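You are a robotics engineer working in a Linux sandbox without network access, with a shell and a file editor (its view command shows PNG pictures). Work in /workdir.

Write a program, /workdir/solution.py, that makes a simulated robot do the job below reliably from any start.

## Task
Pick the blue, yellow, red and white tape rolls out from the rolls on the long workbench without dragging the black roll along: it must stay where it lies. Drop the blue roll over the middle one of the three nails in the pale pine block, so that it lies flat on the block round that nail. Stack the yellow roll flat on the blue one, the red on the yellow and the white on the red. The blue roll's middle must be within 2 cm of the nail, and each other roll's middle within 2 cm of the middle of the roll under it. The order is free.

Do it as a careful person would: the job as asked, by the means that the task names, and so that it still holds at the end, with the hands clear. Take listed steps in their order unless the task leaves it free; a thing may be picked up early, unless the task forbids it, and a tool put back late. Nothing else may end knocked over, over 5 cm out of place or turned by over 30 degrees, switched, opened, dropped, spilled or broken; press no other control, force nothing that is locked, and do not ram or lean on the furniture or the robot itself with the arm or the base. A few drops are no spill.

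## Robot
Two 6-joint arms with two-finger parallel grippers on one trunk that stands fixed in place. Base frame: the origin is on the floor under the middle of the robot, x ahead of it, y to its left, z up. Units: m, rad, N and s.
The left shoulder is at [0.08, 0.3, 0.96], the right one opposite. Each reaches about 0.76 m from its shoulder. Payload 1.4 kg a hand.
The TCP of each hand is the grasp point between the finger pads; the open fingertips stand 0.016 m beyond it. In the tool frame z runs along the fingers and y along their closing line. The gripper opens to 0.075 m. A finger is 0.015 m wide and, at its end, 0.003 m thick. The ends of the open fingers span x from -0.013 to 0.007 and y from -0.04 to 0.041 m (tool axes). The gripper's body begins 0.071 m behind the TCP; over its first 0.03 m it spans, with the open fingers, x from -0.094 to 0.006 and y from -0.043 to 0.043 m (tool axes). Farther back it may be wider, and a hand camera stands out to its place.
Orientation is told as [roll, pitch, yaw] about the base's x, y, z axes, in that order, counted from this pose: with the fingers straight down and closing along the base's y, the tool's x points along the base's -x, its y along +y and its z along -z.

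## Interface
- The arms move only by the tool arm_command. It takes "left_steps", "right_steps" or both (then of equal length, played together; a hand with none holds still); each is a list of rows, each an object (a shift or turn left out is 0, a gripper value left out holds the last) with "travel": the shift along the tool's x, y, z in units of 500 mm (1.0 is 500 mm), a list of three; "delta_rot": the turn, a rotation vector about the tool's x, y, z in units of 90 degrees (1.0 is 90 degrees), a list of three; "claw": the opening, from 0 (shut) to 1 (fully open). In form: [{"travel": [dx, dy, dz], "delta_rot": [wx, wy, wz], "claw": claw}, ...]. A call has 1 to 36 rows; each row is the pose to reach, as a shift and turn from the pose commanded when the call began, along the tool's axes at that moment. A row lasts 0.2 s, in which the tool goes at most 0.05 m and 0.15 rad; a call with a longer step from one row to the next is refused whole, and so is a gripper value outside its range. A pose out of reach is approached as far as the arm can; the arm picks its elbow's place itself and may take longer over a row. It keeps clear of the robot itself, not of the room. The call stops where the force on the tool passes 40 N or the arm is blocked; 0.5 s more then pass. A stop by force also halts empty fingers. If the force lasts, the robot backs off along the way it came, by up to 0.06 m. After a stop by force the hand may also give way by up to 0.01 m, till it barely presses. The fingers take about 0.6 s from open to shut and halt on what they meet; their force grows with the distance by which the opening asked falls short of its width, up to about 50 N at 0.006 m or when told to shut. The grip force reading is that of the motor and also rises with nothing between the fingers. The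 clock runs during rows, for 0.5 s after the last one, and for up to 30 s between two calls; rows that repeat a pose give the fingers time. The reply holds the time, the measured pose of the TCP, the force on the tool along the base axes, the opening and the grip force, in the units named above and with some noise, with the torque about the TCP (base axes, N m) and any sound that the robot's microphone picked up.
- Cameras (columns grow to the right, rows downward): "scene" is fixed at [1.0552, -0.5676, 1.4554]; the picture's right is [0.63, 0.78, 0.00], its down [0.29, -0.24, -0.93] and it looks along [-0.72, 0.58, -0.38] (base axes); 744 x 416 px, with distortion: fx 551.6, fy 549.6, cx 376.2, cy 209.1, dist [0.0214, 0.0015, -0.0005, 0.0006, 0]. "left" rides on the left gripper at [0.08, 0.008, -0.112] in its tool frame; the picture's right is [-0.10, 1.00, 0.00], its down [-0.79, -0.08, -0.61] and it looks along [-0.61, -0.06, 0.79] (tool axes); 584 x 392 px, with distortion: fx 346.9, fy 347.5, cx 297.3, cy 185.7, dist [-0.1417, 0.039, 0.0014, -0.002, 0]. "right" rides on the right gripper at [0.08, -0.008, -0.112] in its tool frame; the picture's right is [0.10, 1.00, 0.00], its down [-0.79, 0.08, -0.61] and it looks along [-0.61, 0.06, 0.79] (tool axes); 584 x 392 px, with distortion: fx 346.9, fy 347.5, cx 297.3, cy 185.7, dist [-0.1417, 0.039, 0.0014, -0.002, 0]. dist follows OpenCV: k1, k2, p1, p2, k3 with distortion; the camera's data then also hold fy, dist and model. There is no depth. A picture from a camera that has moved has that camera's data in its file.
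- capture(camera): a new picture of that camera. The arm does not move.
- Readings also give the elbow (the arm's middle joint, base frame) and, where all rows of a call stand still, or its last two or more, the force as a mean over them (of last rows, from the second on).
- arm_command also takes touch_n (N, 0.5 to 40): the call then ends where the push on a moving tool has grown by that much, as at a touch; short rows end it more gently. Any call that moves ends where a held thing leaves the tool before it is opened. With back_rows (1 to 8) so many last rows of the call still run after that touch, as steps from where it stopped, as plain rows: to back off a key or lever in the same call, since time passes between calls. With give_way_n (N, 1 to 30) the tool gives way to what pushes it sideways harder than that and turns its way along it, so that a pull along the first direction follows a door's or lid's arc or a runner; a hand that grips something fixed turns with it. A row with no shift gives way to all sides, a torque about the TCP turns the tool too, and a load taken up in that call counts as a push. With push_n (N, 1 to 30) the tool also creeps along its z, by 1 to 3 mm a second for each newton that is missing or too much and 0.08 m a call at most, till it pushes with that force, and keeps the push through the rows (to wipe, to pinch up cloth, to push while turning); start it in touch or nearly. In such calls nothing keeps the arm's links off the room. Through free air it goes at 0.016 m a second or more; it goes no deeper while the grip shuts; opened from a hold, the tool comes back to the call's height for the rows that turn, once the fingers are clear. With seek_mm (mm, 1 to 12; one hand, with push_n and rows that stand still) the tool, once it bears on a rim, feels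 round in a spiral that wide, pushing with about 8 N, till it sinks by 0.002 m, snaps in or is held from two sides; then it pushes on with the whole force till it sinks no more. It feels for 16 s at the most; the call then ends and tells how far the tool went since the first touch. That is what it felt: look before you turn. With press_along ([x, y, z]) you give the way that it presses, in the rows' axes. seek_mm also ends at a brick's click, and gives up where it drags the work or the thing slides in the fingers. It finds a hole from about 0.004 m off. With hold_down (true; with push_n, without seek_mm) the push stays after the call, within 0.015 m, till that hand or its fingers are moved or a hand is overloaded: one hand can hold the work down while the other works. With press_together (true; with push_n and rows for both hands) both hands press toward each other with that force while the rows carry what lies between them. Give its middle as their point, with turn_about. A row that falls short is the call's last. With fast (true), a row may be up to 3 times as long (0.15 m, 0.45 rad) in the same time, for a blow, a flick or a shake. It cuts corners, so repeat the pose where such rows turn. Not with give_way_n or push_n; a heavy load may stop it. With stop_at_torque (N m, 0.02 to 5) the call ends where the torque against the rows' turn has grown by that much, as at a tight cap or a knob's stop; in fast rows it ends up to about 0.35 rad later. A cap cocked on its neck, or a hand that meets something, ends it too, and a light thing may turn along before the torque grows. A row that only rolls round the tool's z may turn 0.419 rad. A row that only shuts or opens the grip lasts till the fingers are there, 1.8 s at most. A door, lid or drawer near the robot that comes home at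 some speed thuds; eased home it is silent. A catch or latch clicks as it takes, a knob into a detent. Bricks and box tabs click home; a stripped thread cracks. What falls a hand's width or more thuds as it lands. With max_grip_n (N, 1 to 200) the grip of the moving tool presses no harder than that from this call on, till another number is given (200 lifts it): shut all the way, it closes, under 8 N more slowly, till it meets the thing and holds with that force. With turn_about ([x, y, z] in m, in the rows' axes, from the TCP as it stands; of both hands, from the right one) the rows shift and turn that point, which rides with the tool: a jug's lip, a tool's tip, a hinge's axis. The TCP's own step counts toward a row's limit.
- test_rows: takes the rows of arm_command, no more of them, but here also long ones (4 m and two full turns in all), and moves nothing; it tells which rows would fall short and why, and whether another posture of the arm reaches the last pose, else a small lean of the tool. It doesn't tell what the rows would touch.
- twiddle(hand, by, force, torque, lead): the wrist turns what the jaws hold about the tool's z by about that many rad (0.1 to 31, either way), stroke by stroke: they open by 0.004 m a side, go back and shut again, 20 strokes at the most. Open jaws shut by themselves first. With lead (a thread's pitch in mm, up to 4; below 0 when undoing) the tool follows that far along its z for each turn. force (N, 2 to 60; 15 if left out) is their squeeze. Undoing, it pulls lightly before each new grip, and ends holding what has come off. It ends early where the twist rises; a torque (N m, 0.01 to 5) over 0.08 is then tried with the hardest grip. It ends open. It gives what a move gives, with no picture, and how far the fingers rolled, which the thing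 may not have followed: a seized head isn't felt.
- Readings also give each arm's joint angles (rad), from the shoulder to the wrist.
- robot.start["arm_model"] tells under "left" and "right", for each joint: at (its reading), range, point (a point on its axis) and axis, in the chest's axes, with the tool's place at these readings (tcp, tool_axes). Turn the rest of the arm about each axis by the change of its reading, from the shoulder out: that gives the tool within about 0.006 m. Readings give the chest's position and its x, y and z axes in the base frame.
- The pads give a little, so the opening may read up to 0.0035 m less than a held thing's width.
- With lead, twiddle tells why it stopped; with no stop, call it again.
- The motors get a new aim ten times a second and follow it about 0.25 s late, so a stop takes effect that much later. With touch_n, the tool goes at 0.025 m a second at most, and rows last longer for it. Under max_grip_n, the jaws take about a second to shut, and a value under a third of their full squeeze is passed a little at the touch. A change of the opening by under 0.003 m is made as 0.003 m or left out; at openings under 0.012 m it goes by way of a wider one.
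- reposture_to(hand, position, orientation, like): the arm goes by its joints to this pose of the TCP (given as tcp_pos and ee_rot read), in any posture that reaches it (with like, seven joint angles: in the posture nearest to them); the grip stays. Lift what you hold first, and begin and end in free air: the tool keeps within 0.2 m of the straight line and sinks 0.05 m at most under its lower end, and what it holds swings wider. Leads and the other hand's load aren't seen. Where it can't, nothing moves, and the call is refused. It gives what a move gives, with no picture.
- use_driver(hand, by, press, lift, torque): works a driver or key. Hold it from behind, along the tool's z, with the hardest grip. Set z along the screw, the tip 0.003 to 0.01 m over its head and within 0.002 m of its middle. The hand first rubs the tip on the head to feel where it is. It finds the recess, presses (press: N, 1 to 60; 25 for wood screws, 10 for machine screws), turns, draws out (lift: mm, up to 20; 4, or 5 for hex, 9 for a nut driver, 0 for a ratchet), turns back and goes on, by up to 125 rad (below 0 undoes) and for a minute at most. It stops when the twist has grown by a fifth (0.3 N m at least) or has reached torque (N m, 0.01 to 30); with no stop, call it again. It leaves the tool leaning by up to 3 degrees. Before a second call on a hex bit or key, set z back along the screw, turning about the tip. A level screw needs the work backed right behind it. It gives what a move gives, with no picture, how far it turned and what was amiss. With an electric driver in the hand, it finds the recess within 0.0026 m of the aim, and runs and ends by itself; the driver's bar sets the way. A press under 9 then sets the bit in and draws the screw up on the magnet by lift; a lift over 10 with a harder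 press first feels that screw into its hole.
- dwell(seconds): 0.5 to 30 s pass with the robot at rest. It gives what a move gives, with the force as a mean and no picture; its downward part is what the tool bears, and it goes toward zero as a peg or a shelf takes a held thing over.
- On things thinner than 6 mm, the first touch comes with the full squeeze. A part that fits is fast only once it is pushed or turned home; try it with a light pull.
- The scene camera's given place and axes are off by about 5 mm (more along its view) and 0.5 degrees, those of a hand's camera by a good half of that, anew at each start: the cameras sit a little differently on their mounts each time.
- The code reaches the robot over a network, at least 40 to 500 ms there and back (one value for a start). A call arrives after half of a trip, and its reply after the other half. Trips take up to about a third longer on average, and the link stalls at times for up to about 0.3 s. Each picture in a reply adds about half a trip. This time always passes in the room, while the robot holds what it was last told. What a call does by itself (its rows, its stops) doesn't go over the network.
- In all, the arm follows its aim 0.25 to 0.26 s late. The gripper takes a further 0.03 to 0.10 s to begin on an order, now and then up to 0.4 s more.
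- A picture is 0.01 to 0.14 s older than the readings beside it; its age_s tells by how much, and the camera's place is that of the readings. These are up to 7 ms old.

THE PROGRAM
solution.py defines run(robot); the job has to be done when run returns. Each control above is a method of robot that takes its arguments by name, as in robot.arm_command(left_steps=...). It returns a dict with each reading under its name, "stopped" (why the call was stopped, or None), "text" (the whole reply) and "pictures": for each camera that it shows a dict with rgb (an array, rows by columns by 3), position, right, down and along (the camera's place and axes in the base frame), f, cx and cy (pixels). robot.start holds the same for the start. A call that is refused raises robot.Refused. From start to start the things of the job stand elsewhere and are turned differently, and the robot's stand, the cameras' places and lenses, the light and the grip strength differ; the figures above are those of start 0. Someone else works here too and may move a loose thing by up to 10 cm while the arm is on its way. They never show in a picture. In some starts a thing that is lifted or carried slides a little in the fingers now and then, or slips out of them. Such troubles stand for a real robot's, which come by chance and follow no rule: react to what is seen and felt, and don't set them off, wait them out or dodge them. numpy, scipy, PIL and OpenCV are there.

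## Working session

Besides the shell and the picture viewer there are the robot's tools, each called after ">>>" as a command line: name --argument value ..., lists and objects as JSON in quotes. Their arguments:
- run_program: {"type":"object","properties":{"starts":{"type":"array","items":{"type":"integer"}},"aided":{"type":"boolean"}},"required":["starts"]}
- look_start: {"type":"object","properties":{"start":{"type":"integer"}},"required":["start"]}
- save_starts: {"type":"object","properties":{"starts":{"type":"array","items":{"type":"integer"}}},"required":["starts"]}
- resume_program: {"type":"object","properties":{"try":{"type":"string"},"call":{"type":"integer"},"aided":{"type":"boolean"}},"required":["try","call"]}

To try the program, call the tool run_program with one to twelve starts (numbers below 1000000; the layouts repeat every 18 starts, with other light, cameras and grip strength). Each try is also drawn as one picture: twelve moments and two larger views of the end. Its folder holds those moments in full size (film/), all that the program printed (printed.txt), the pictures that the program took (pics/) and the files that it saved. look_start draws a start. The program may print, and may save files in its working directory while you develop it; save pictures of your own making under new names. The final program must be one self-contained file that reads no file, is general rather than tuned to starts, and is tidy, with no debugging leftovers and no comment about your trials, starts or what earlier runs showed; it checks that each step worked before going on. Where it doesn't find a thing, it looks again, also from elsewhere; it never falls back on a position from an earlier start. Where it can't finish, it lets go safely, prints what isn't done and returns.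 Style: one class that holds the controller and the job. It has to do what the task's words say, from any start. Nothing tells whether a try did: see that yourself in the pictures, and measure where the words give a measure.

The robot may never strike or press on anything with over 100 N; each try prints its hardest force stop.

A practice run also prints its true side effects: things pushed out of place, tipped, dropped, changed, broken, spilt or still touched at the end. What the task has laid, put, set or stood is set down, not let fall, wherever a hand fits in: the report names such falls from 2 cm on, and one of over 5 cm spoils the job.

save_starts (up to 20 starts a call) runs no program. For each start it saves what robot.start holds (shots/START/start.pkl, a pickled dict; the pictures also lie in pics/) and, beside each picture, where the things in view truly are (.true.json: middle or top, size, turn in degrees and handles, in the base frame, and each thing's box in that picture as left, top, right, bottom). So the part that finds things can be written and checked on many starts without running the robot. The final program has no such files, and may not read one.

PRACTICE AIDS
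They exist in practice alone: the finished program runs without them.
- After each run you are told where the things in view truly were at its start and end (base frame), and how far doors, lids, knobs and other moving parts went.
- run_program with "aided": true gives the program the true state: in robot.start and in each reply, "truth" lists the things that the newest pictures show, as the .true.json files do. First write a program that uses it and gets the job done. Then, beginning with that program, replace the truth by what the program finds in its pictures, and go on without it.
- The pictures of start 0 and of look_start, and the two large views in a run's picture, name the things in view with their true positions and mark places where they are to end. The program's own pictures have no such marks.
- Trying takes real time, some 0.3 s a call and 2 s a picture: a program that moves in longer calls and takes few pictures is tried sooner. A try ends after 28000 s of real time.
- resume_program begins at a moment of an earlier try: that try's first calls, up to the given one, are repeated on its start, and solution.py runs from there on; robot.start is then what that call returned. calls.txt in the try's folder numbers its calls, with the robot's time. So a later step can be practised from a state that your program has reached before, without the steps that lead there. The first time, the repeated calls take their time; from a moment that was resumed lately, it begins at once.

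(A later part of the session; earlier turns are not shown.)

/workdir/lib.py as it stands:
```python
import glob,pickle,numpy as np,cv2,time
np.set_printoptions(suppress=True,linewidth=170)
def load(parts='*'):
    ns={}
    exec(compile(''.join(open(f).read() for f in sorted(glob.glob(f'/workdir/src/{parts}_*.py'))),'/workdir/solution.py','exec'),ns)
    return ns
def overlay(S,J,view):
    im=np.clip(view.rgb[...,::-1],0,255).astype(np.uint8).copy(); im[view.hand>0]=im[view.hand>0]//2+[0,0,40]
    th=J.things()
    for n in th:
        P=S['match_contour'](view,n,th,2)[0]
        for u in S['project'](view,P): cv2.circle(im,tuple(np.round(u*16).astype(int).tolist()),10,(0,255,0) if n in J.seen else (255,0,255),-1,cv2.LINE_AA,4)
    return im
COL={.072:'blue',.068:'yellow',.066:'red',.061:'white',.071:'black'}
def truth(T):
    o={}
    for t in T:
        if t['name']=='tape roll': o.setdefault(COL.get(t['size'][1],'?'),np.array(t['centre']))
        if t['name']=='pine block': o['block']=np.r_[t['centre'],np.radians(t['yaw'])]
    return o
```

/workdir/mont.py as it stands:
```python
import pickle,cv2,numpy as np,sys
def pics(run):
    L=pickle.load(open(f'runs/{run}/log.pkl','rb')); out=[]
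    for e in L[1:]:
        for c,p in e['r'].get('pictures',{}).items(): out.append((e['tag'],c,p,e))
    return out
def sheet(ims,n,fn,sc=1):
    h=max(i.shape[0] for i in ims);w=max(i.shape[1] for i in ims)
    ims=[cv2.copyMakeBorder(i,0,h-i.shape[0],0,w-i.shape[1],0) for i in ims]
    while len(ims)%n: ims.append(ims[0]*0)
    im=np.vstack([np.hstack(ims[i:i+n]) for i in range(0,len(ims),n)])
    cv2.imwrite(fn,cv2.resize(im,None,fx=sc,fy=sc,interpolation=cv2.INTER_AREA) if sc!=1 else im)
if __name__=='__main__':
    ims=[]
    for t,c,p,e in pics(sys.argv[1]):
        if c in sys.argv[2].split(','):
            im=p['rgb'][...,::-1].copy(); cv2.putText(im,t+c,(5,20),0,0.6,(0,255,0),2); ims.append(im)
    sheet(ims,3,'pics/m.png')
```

View /workdir/pics/ends_027.png

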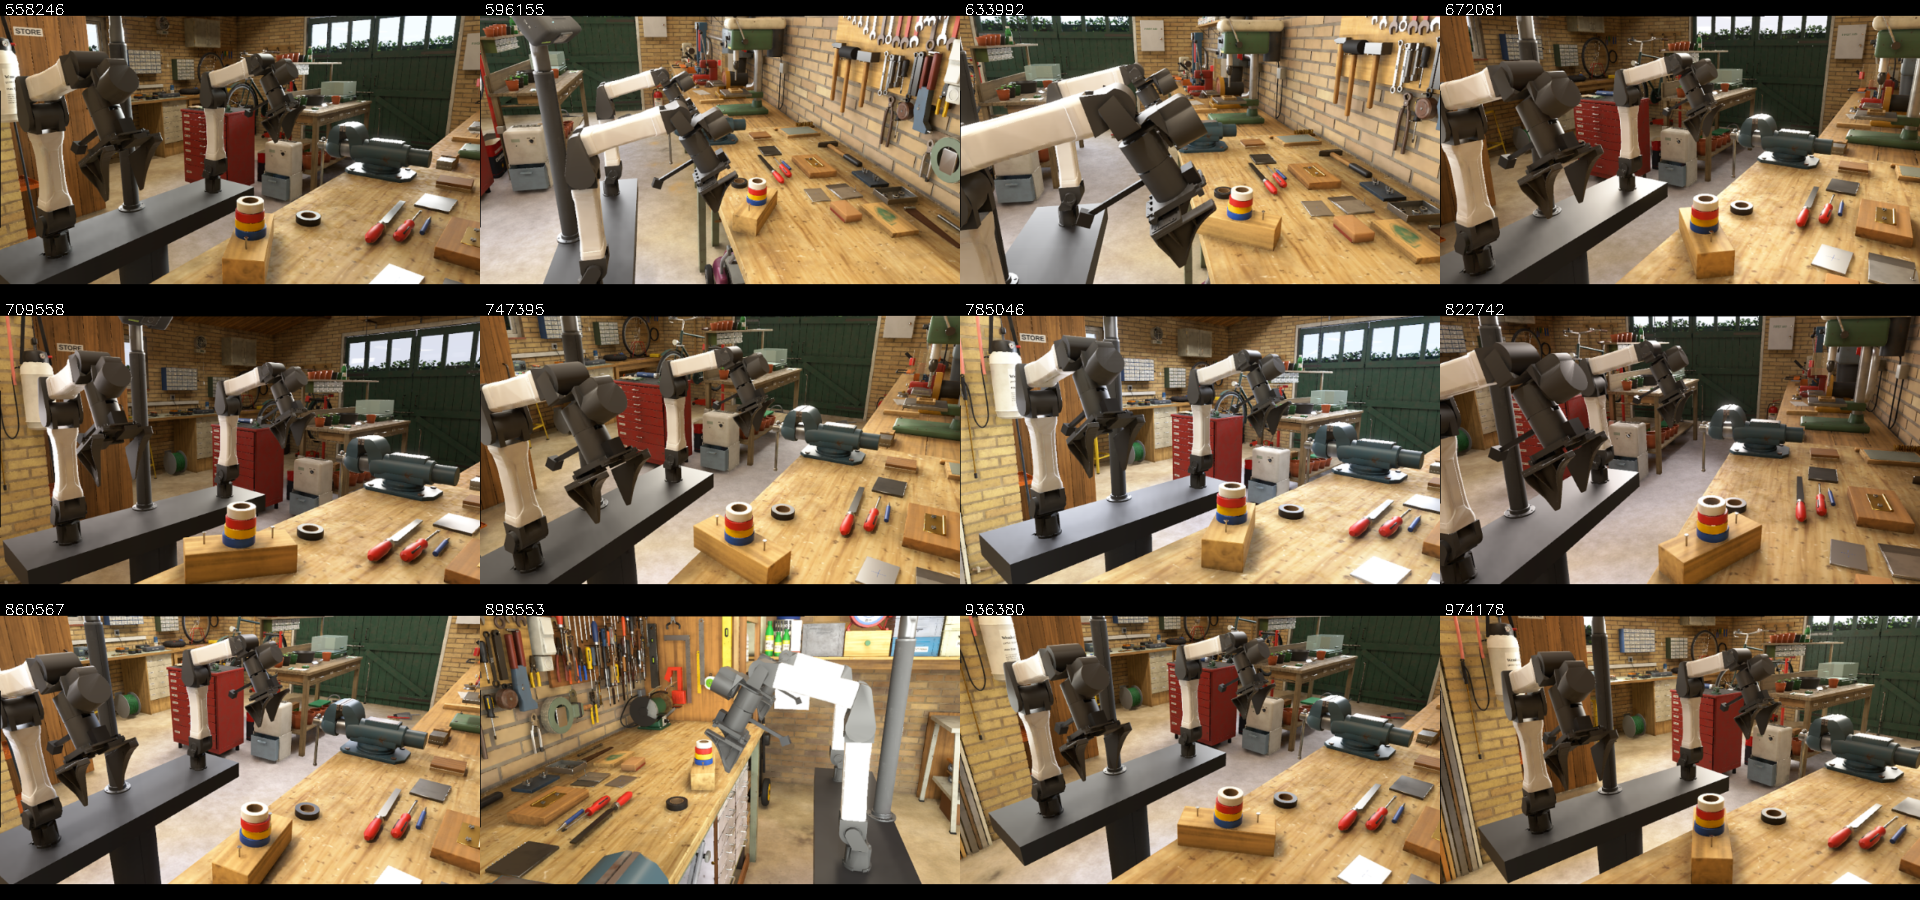

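```bash
cd /workdir && ls runs/027_start898553 runs/027_start898553/film && cut -c1-200 runs/027_start898553/calls.txt | head -150
```

```text
runs/027_start898553:
calls.txt
film
film.png
pics
printed.txt
solution.py

runs/027_start898553/film:
00_0s.png
01_22s.png
02_47s.png
03_73s.png
04_87s.png
05_104s.png
06_130s.png
07_147s.png
08_176s.png
09_209s.png
10_260s.png
11_292s.png
1 2.4 s arm_command
2 4.5 s arm_command
3 4.7 s capture
4 8.4 s arm_command
5 8.7 s capture
6 15.1 s arm_command
7 15.3 s capture
8 18.3 s arm_command
9 21.8 s arm_command
10 22.0 s capture
11 25.5 s arm_command
12 25.7 s capture
13 31.1 s arm_command
14 31.4 s capture
15 34.4 s arm_command
16 34.6 s capture
17 37.9 s arm_command
18 42.2 s arm_command
19 42.4 s capture
20 47.4 s arm_command
21 51.5 s arm_command
22 51.8 s capture
23 56.2 s arm_command
24 59.0 s arm_command
25 59.4 s capture
26 62.8 s arm_command
27 64.4 s arm_command
28 64.7 s capture
29 66.9 s arm_command
30 72.7 s arm_command
31 72.9 s capture
32 79.2 s arm_command
33 81.6 s arm_command
34 81.8 s capture
35 82.5 s capture
36 84.6 s arm_command
37 84.9 s capture
38 86.9 s arm_command
39 87.2 s capture
40 89.7 s arm_command
41 89.9 s capture
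42 92.5 s arm_command
43 93.7 s arm_command
44 95.2 s arm_command
45 97.6 s arm_command
46 97.8 s capture
47 99.9 s arm_command
48 100.1 s capture
49 104.0 s arm_command
50 104.3 s capture
51 109.0 s arm_command
52 109.3 s capture
53 110.0 s capture
54 111.8 s arm_command
55 114.1 s arm_command
56 114.4 s capture
57 116.9 s arm_command
58 117.1 s capture
59 122.1 s arm_command
60 122.3 s capture
61 123.0 s capture
62 124.9 s arm_command
63 125.1 s capture
64 127.2 s arm_command
65 127.5 s capture
66 130.0 s arm_command
67 130.2 s capture
68 132.5 s arm_command
69 133.9 s arm_command
70 135.5 s arm_command
71 135.7 s capture
72 139.3 s arm_command
73 139.5 s capture
74 140.2 s capture
75 143.0 s arm_command
76 143.2 s capture
77 145.2 s arm_command
78 146.2 s arm_command
79 147.1 s arm_command
80 148.0 s arm_command
81 148.9 s arm_command
82 150.2 s arm_command
83 152.6 s arm_command
84 152.8 s capture
85 156.6 s arm_command
86 156.9 s capture
87 161.0 s arm_command
88 161.2 s capture
89 166.3 s arm_command
90 166.5 s capture
91 168.4 s arm_command
92 168.6 s capture
93 170.8 s arm_command
94 171.0 s capture
95 173.5 s arm_command
96 173.7 s capture
97 176.3 s arm_command
98 177.2 s arm_command
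99 178.7 s arm_command
100 178.9 s capture
101 183.2 s arm_command
102 183.4 s capture
103 184.9 s arm_command
104 185.1 s capture
105 186.9 s arm_command
106 187.2 s capture
107 188.6 s arm_command
108 189.6 s arm_command
109 190.9 s arm_command
110 193.2 s arm_command
111 193.5 s capture
112 196.9 s arm_command
113 197.2 s capture
114 199.1 s arm_command
115 199.3 s capture
116 201.5 s arm_command
117 201.8 s capture
118 204.1 s arm_command
119 204.3 s capture
120 207.1 s arm_command
121 208.5 s arm_command
122 210.0 s arm_command
123 210.3 s capture
124 213.7 s arm_command
125 213.9 s capture
126 215.0 s arm_command
127 215.3 s capture
128 216.6 s arm_command
129 216.8 s capture
130 218.0 s arm_command
131 218.9 s arm_command
132 219.9 s arm_command
133 221.2 s arm_command
134 223.5 s arm_command
135 223.7 s capture
136 225.2 s arm_command
137 225.5 s capture
138 227.1 s arm_command
139 227.3 s capture
140 229.3 s arm_command
141 230.2 s arm_command
142 230.4 s capture
143 232.6 s arm_command
144 232.8 s capture
145 235.9 s arm_command
146 236.8 s arm_command
147 238.3 s arm_command
148 238.5 s capture
149 243.4 s arm_command
150 243.7 s capture
```

View /workdir/runs/027_start898553/film.png

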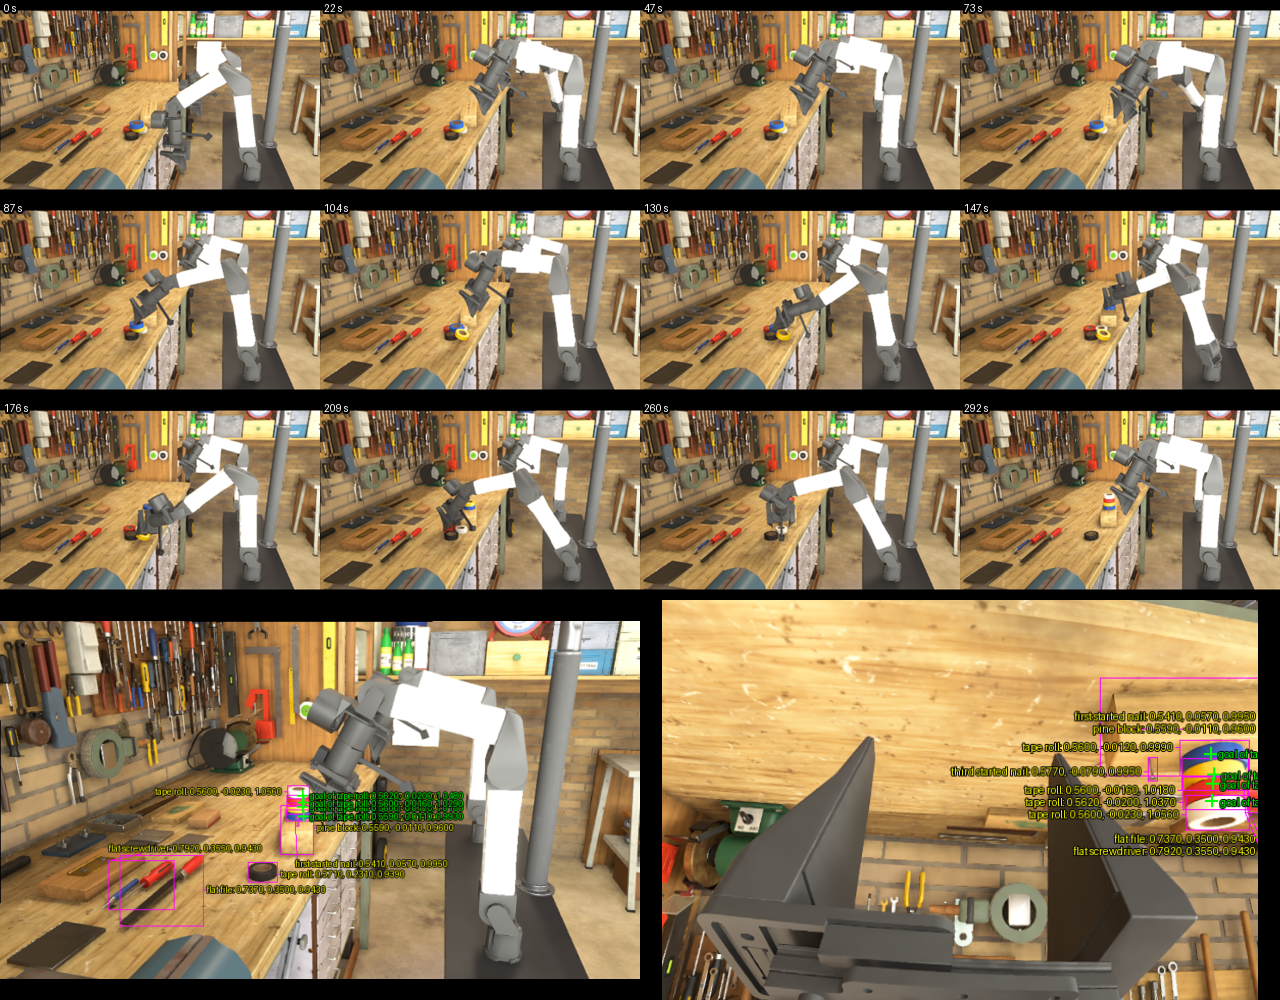

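```bash
cd /workdir && ls runs/027_start898553/pics | grep png | tr '\n' ' ' ; echo; ls runs/027_start822742/pics | grep png | tr '\n' ' '; echo; cut -c1-200 runs/027_start822742/calls.txt | tr '\n' ';'; cat show.py
```

```text
000_left.png 000_right.png 000_scene.png 003_scene.png 005_left.png 008_left.png 012_right.png 014_right.png 017_scene.png 019_left.png 023_right.png 027_left.png 031_right.png 035_left.png 039_right.png 043_scene.png 044_left.png 046_left.png 049_left.png 051_left.png 058_left.png 060_left.png 063_left.png 065_scene.png 066_left.png 069_left.png 072_left.png 074_scene.png 075_left.png 077_left.png 079_left.png 082_left.png 086_left.png 089_scene.png 090_left.png 092_left.png 101_left.png 104_left.png 106_left.png 109_left.png 111_left.png 113_left.png 115_left.png 120_left.png 122_left.png 124_left.png 127_left.png 132_left.png 135_left.png 137_left.png 139_left.png 141_left.png 146_left.png 148_left.png 150_left.png 152_left.png 159_left.png 161_left.png 163_left.png 166_left.png 169_left.png 173_left.png 175_left.png 177_left.png 180_left.png 184_left.png 186_left.png 188_left.png 194_left.png 197_left.png 201_left.png 204_left.png 206_left.png 208_left.png 211_left.png 213_left.png 215_left.png 
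000_left.png 000_right.png 000_scene.png 003_scene.png 005_left.png 008_left.png 012_right.png 014_right.png 017_scene.png 018_right.png 020_right.png 022_right.png 025_right.png 030_right.png 033_scene.png 034_right.png 036_right.png 042_right.png 045_right.png 047_right.png 049_right.png 052_right.png 057_right.png 059_right.png 062_right.png 064_right.png 070_right.png 074_left.png 077_left.png 080_left.png 084_left.png 089_left.png 091_left.png 093_left.png 096_left.png 102_left.png 106_right.png 109_right.png 113_left.png 116_left.png 119_left.png 121_left.png 124_left.png 126_left.png 131_left.png 133_left.png 135_left.png 140_left.png 144_right.png 146_right.png 149_right.png 152_right.png 157_right.png 159_right.png 161_right.png 168_right.png 170_right.png 173_right.png 176_right.png 178_right.png 183_right.png 185_right.png 187_right.png 192_right.png 194_right.png 
1 2.4 s arm_command;2 4.7 s arm_command;3 5.0 s capture;4 9.4 s arm_command;5 9.7 s capture;6 12.9 s arm_command;7 13.1 s capture;8 17.7 s arm_command;9 20.6 s arm_command;10 20.9 s capture;11 23.9 s arm_command;12 24.1 s capture;13 26.3 s arm_command;14 26.5 s capture;15 27.3 s capture;16 29.2 s arm_command;17 29.5 s capture;18 31.4 s arm_command;19 31.7 s capture;20 33.9 s arm_command;21 34.1 s capture;22 37.3 s arm_command;23 38.8 s arm_command;24 40.3 s arm_command;25 40.5 s capture;26 44.0 s arm_command;27 44.3 s capture;28 45.0 s capture;29 47.5 s arm_command;30 47.8 s capture;31 49.2 s arm_command;32 50.2 s arm_command;33 51.5 s arm_command;34 53.9 s arm_command;35 54.1 s capture;36 57.2 s arm_command;37 57.5 s capture;38 59.1 s arm_command;39 59.4 s capture;40 61.2 s arm_command;41 61.4 s capture;42 63.4 s arm_command;43 63.7 s capture;44 65.9 s arm_command;45 67.3 s arm_command;46 68.9 s arm_command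;47 69.1 s capture;48 72.6 s arm_command;49 72.8 s capture;50 74.1 s arm_command;51 74.4 s capture;52 75.9 s arm_command;53 76.1 s capture;54 77.4 s arm_command;55 78.3 s arm_command;56 80.2 s arm_command;57 82.7 s arm_command;58 82.9 s capture;59 87.2 s arm_command;60 91.7 s arm_command;61 91.9 s capture;62 93.9 s arm_command;63 94.1 s capture;64 96.3 s arm_command;65 97.2 s arm_command;66 97.5 s capture;67 100.0 s arm_command;68 100.9 s arm_command;69 101.2 s capture;70 103.6 s arm_command;71 105.0 s arm_command;72 106.6 s arm_command;73 106.8 s capture;74 110.2 s arm_command;75 110.4 s capture;76 112.0 s arm_command;77 112.3 s capture;78 114.0 s arm_command;79 114.2 s capture;80 115.8 s arm_command;81 116.8 s arm_command;82 118.1 s arm_command;83 120.5 s arm_command;84 120.7 s capture;85 124.7 s arm_command;86 127.7 s arm_command;87 127.9 s capture;88 129.3 s arm_command;89 131.7 s arm_command;90 131.9 s capture;91 136.1 s arm_command;92 138.9 s arm_command;93 139.2 s capture;94 140.9 s arm_command;95 143.3 s arm_command;96 143.5 s capture;97 147.2 s arm_command;98 147.5 s capture;99 149.4 s arm_command;100 149.6 s capture;101 151.6 s arm_command;102 151.9 s capture;103 154.4 s arm_command;104 154.8 s capture;105 157.7 s arm_command;106 158.6 s arm_command;107 160.2 s arm_command;108 160.4 s capture;109 161.9 s arm_command;110 162.1 s capture;111 163.9 s arm_command;112 164.1 s capture;113 165.6 s arm_command;114 166.9 s arm_command;115 169.3 s arm_command;116 169.5 s capture;117 174.6 s arm_command;118 179.8 s arm_command;119 180.0 s capture;120 181.6 s arm_command;121 181.8 s capture;122 183.6 s arm_command;123 184.6 s arm_command;124 184.8 s capture;125 187.0 s arm_command;126 187.9 s arm_command;127 188.2 s capture;128 190.8 s arm_command;129 192.2 s arm_command;130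 193.7 s arm_command;131 194.0 s capture;132 198.8 s arm_command;133 199.1 s capture;134 200.5 s arm_command;135 200.7 s capture;136 201.9 s arm_command;137 202.8 s arm_command;138 203.8 s arm_command;139 205.1 s arm_command;140 207.5 s arm_command;141 207.7 s capture;142 210.7 s arm_command;143 210.9 s capture;144 212.6 s arm_command;145 212.9 s capture;146 214.9 s arm_command;147 215.9 s arm_command;148 216.2 s capture;149 218.6 s arm_command;150 218.8 s capture;151 221.6 s arm_command;152 223.0 s arm_command;153 224.6 s arm_command;154 224.8 s capture;155 228.5 s arm_command;156 228.8 s capture;157 230.4 s arm_command;158 230.7 s capture;159 232.3 s arm_command;160 234.1 s arm_command;161 236.5 s arm_command;162 236.7 s capture;163 238.7 s arm_command;164 239.0 s capture;165 241.9 s arm_command;from lib import *
from mont import sheet
import sys,os
S=load('[ab]')
def getlog(run):
    d=sorted(glob.glob(f'/workdir/runs/{run}*'))[-1];return pickle.load(open(d+'/log.pkl','rb'))
def draw(e,i,marks=True):
    c,p=list(e['r']['pictures'].items())[0];v=S['make_view'](p);im=np.ascontiguousarray(p['rgb'][...,::-1])
    if 'dbg' in e and marks:
        d=e['dbg'];v.eye,v.axes=d['eye'],d['axes'];v.hand=np.unpackbits(d['hand'])[:v.hand.size].reshape(v.hand.shape)
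        v.colours={n:v.pale for n in S['RADIUS']}
        for n in set(d['things'])-{'bench'}:
            try: P=S['match_contour'](v,n,d['things'],2,1)[0]
            except Exception: continue
            for u in S['project'](v,P): cv2.circle(im,tuple(np.round(u*16).astype(int).tolist()),16,(0,255,0) if n in d['seen'] else (255,0,255),-1,cv2.LINE_AA,4)
    cv2.putText(im,f'{i}{c[0]}',(5,385),0,0.8,(0,255,255),2);return im[:392,-584:]
if __name__=='__main__':
    L=getlog(sys.argv[1]);idx=[i for i,e in enumerate(L) if e['f']=='capture']
    if len(sys.argv)>2:
        a=sys.argv[2];idx=[i for i in idx if int(a.split('-')[0])<=i<=int(a.split('-')[1])] if '-' in a else [int(x) for x in a.split(',')]
    n=3 if len(idx)<=9 else 4
    sheet([draw(L[i],i) for i in idx[:16]],min(n,len(idx)),'pics/m.png',float(sys.argv[3]) if len(sys.argv)>3 else (.8 if n==3 else .65))
```

```bash
cd /workdir && cat > /tmp/m.py <<'E'
import cv2,sys,numpy as np
d=sys.argv[1];names=sys.argv[3:]
ims=[]
for n in names:
    im=cv2.imread(f'{d}/pics/{n}.png')
    im=cv2.resize(im,(584,392)) if im.shape[1]!=584 else im
    cv2.putText(im,n,(5,385),0,0.8,(0,255,255),2);ims.append(im)
while len(ims)%3: ims.append(np.zeros_like(ims[0]))
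cv2.imwrite(sys.argv[2],np.vstack([np.hstack(ims[i:i+3]) for i in range(0,len(ims),3)]))
E
python3 /tmp/m.py runs/027_start898553 pics/slip_898553.png 044_left 046_left 049_left 051_left 058_left 060_left 063_left 066_left 069_left
python3 /tmp/m.py runs/027_start822742 pics/nudge_822742.png 018_right 020_right 022_right 025_right 030_right 045_right 047_right 049_right 052_right 057_right 074_left 077_left
```

```text
(no output)
```

View /workdir/pics/slip_898553.png

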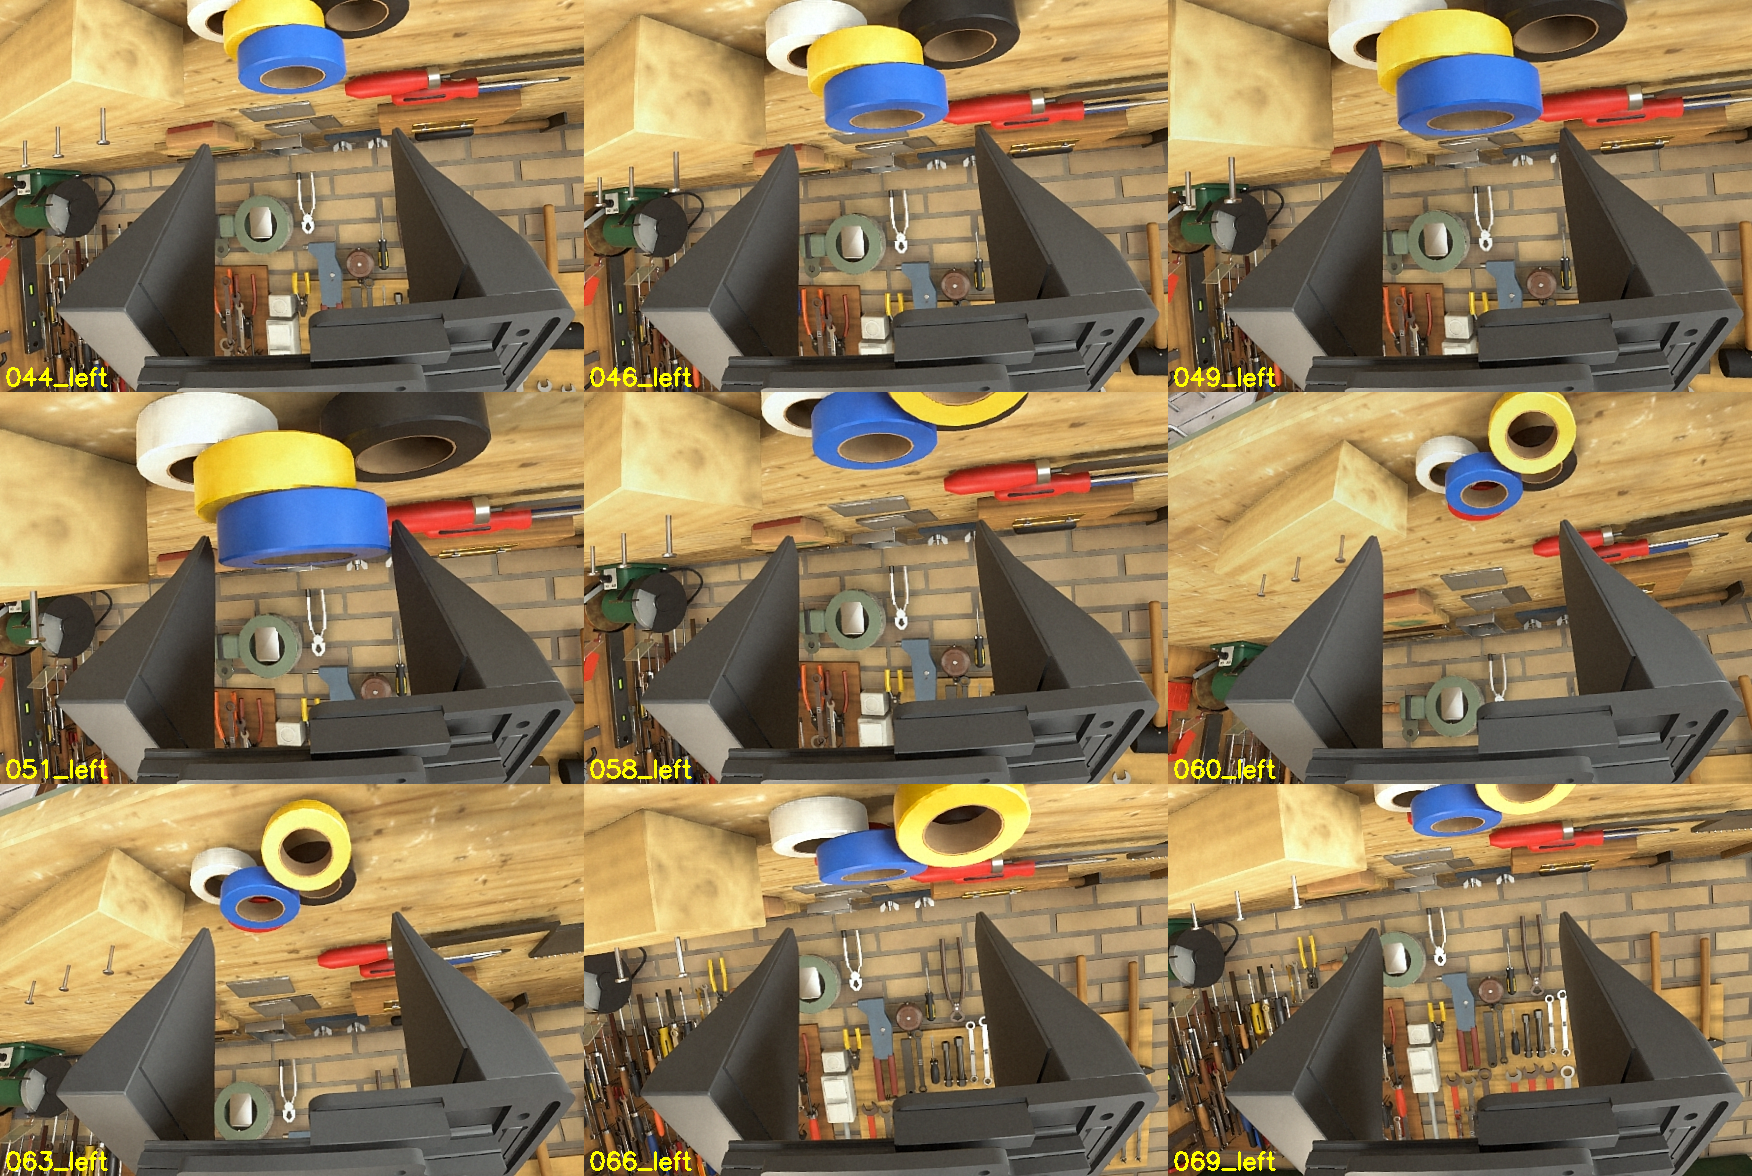

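View /workdir/pics/nudge_822742.png

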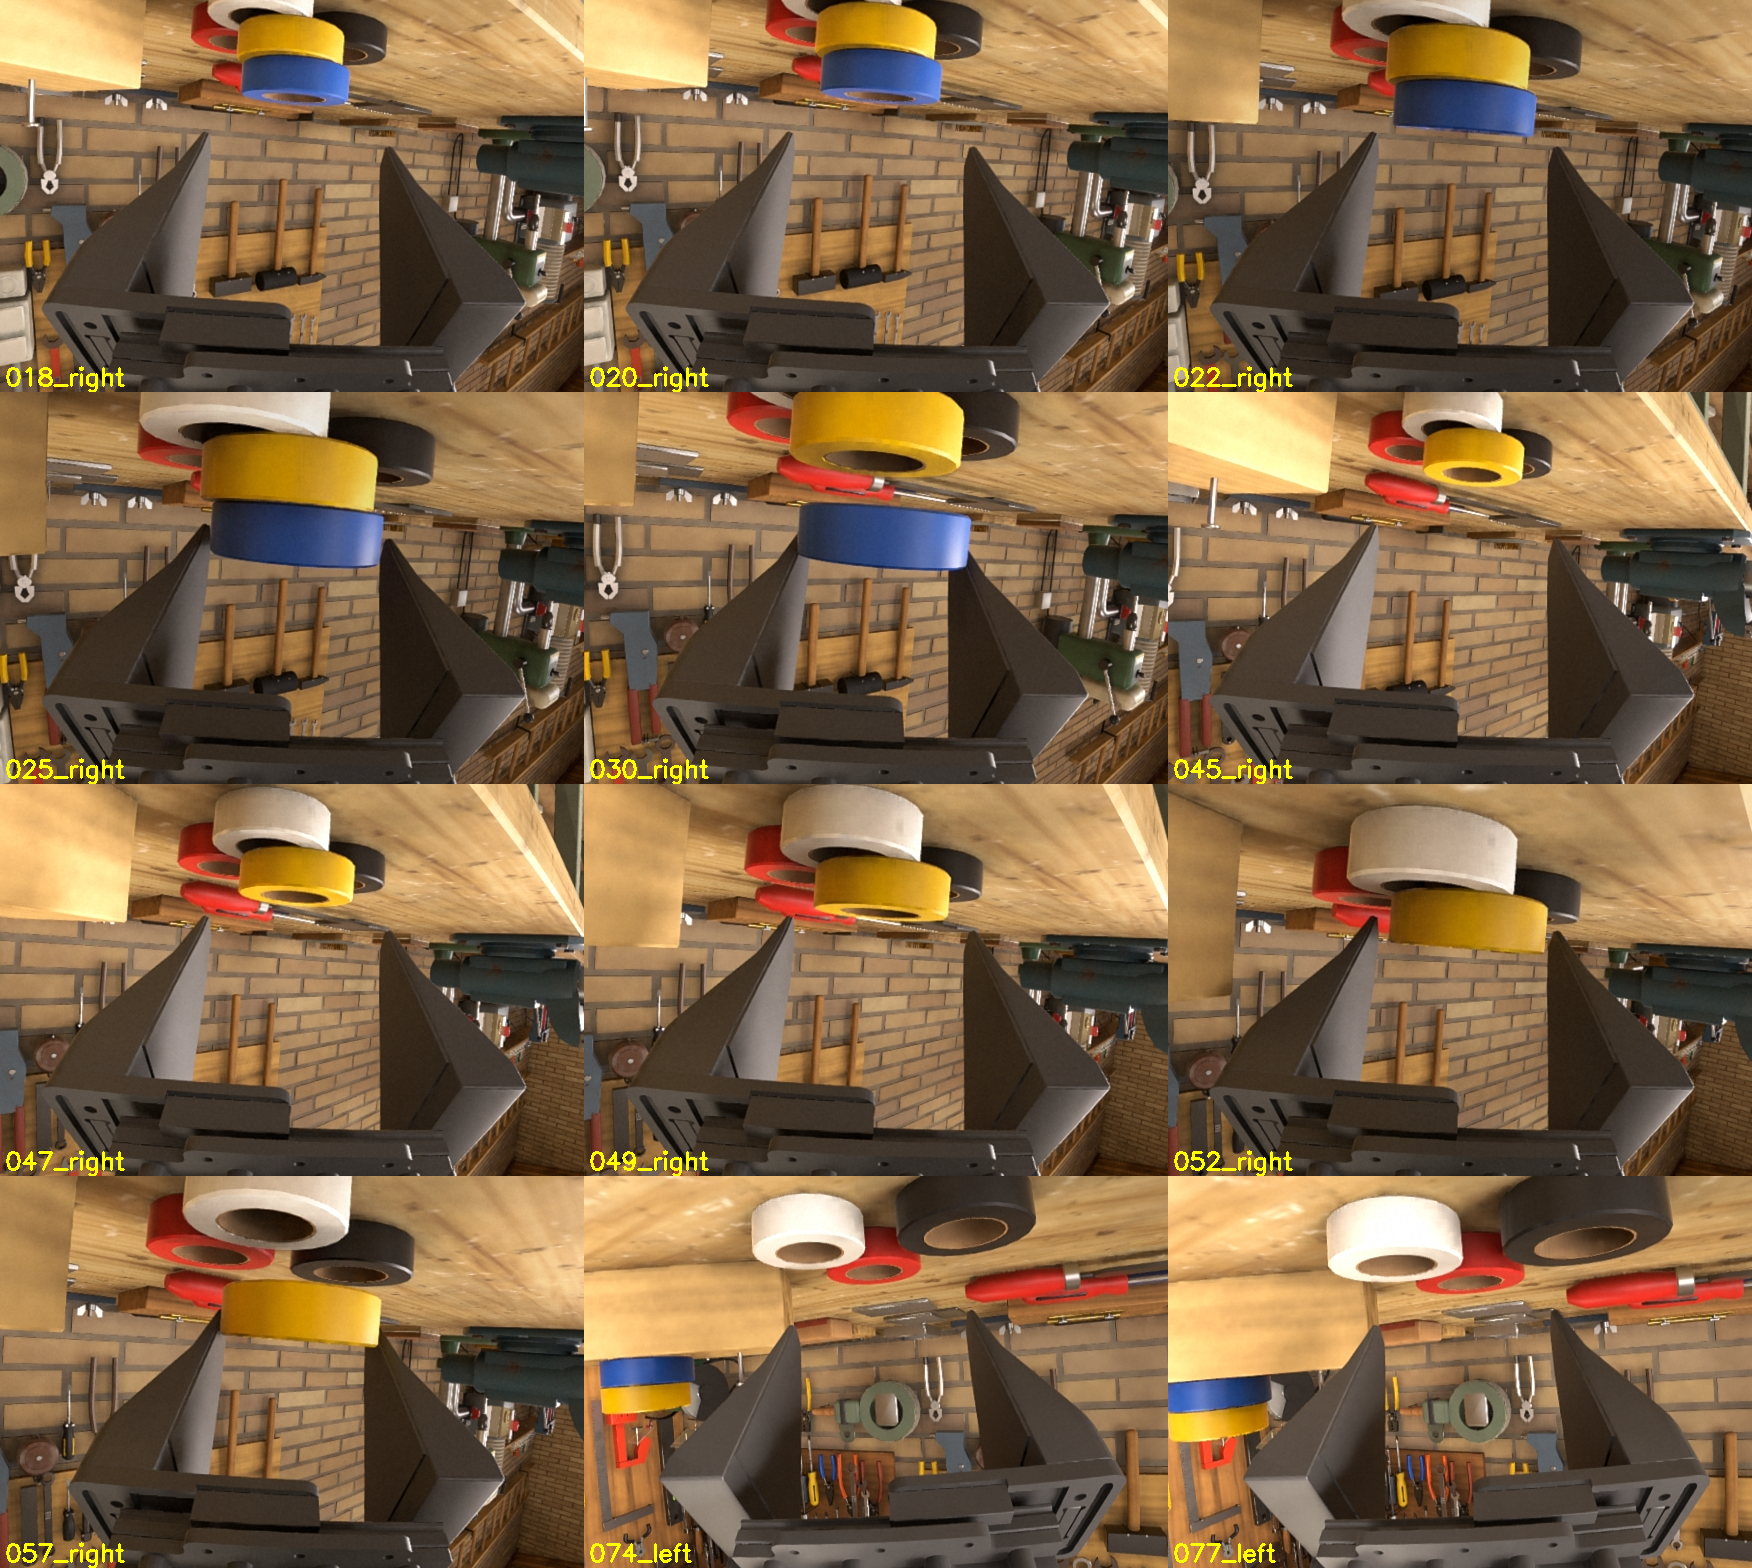

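```bash
cd /workdir && python3 /tmp/m.py runs/027_start822742 pics/nudge2_822742.png 074_left 077_left 080_left 084_left 089_left 091_left 093_left 096_left 102_left 106_right 109_right 113_left; python3 /tmp/m.py runs/027_start822742 pics/nudge3_822742.png 116_left 119_left 121_left 124_left 126_left 131_left 133_left 135_left 140_left 144_right 146_right 149_right
```

```text
(no output)
```

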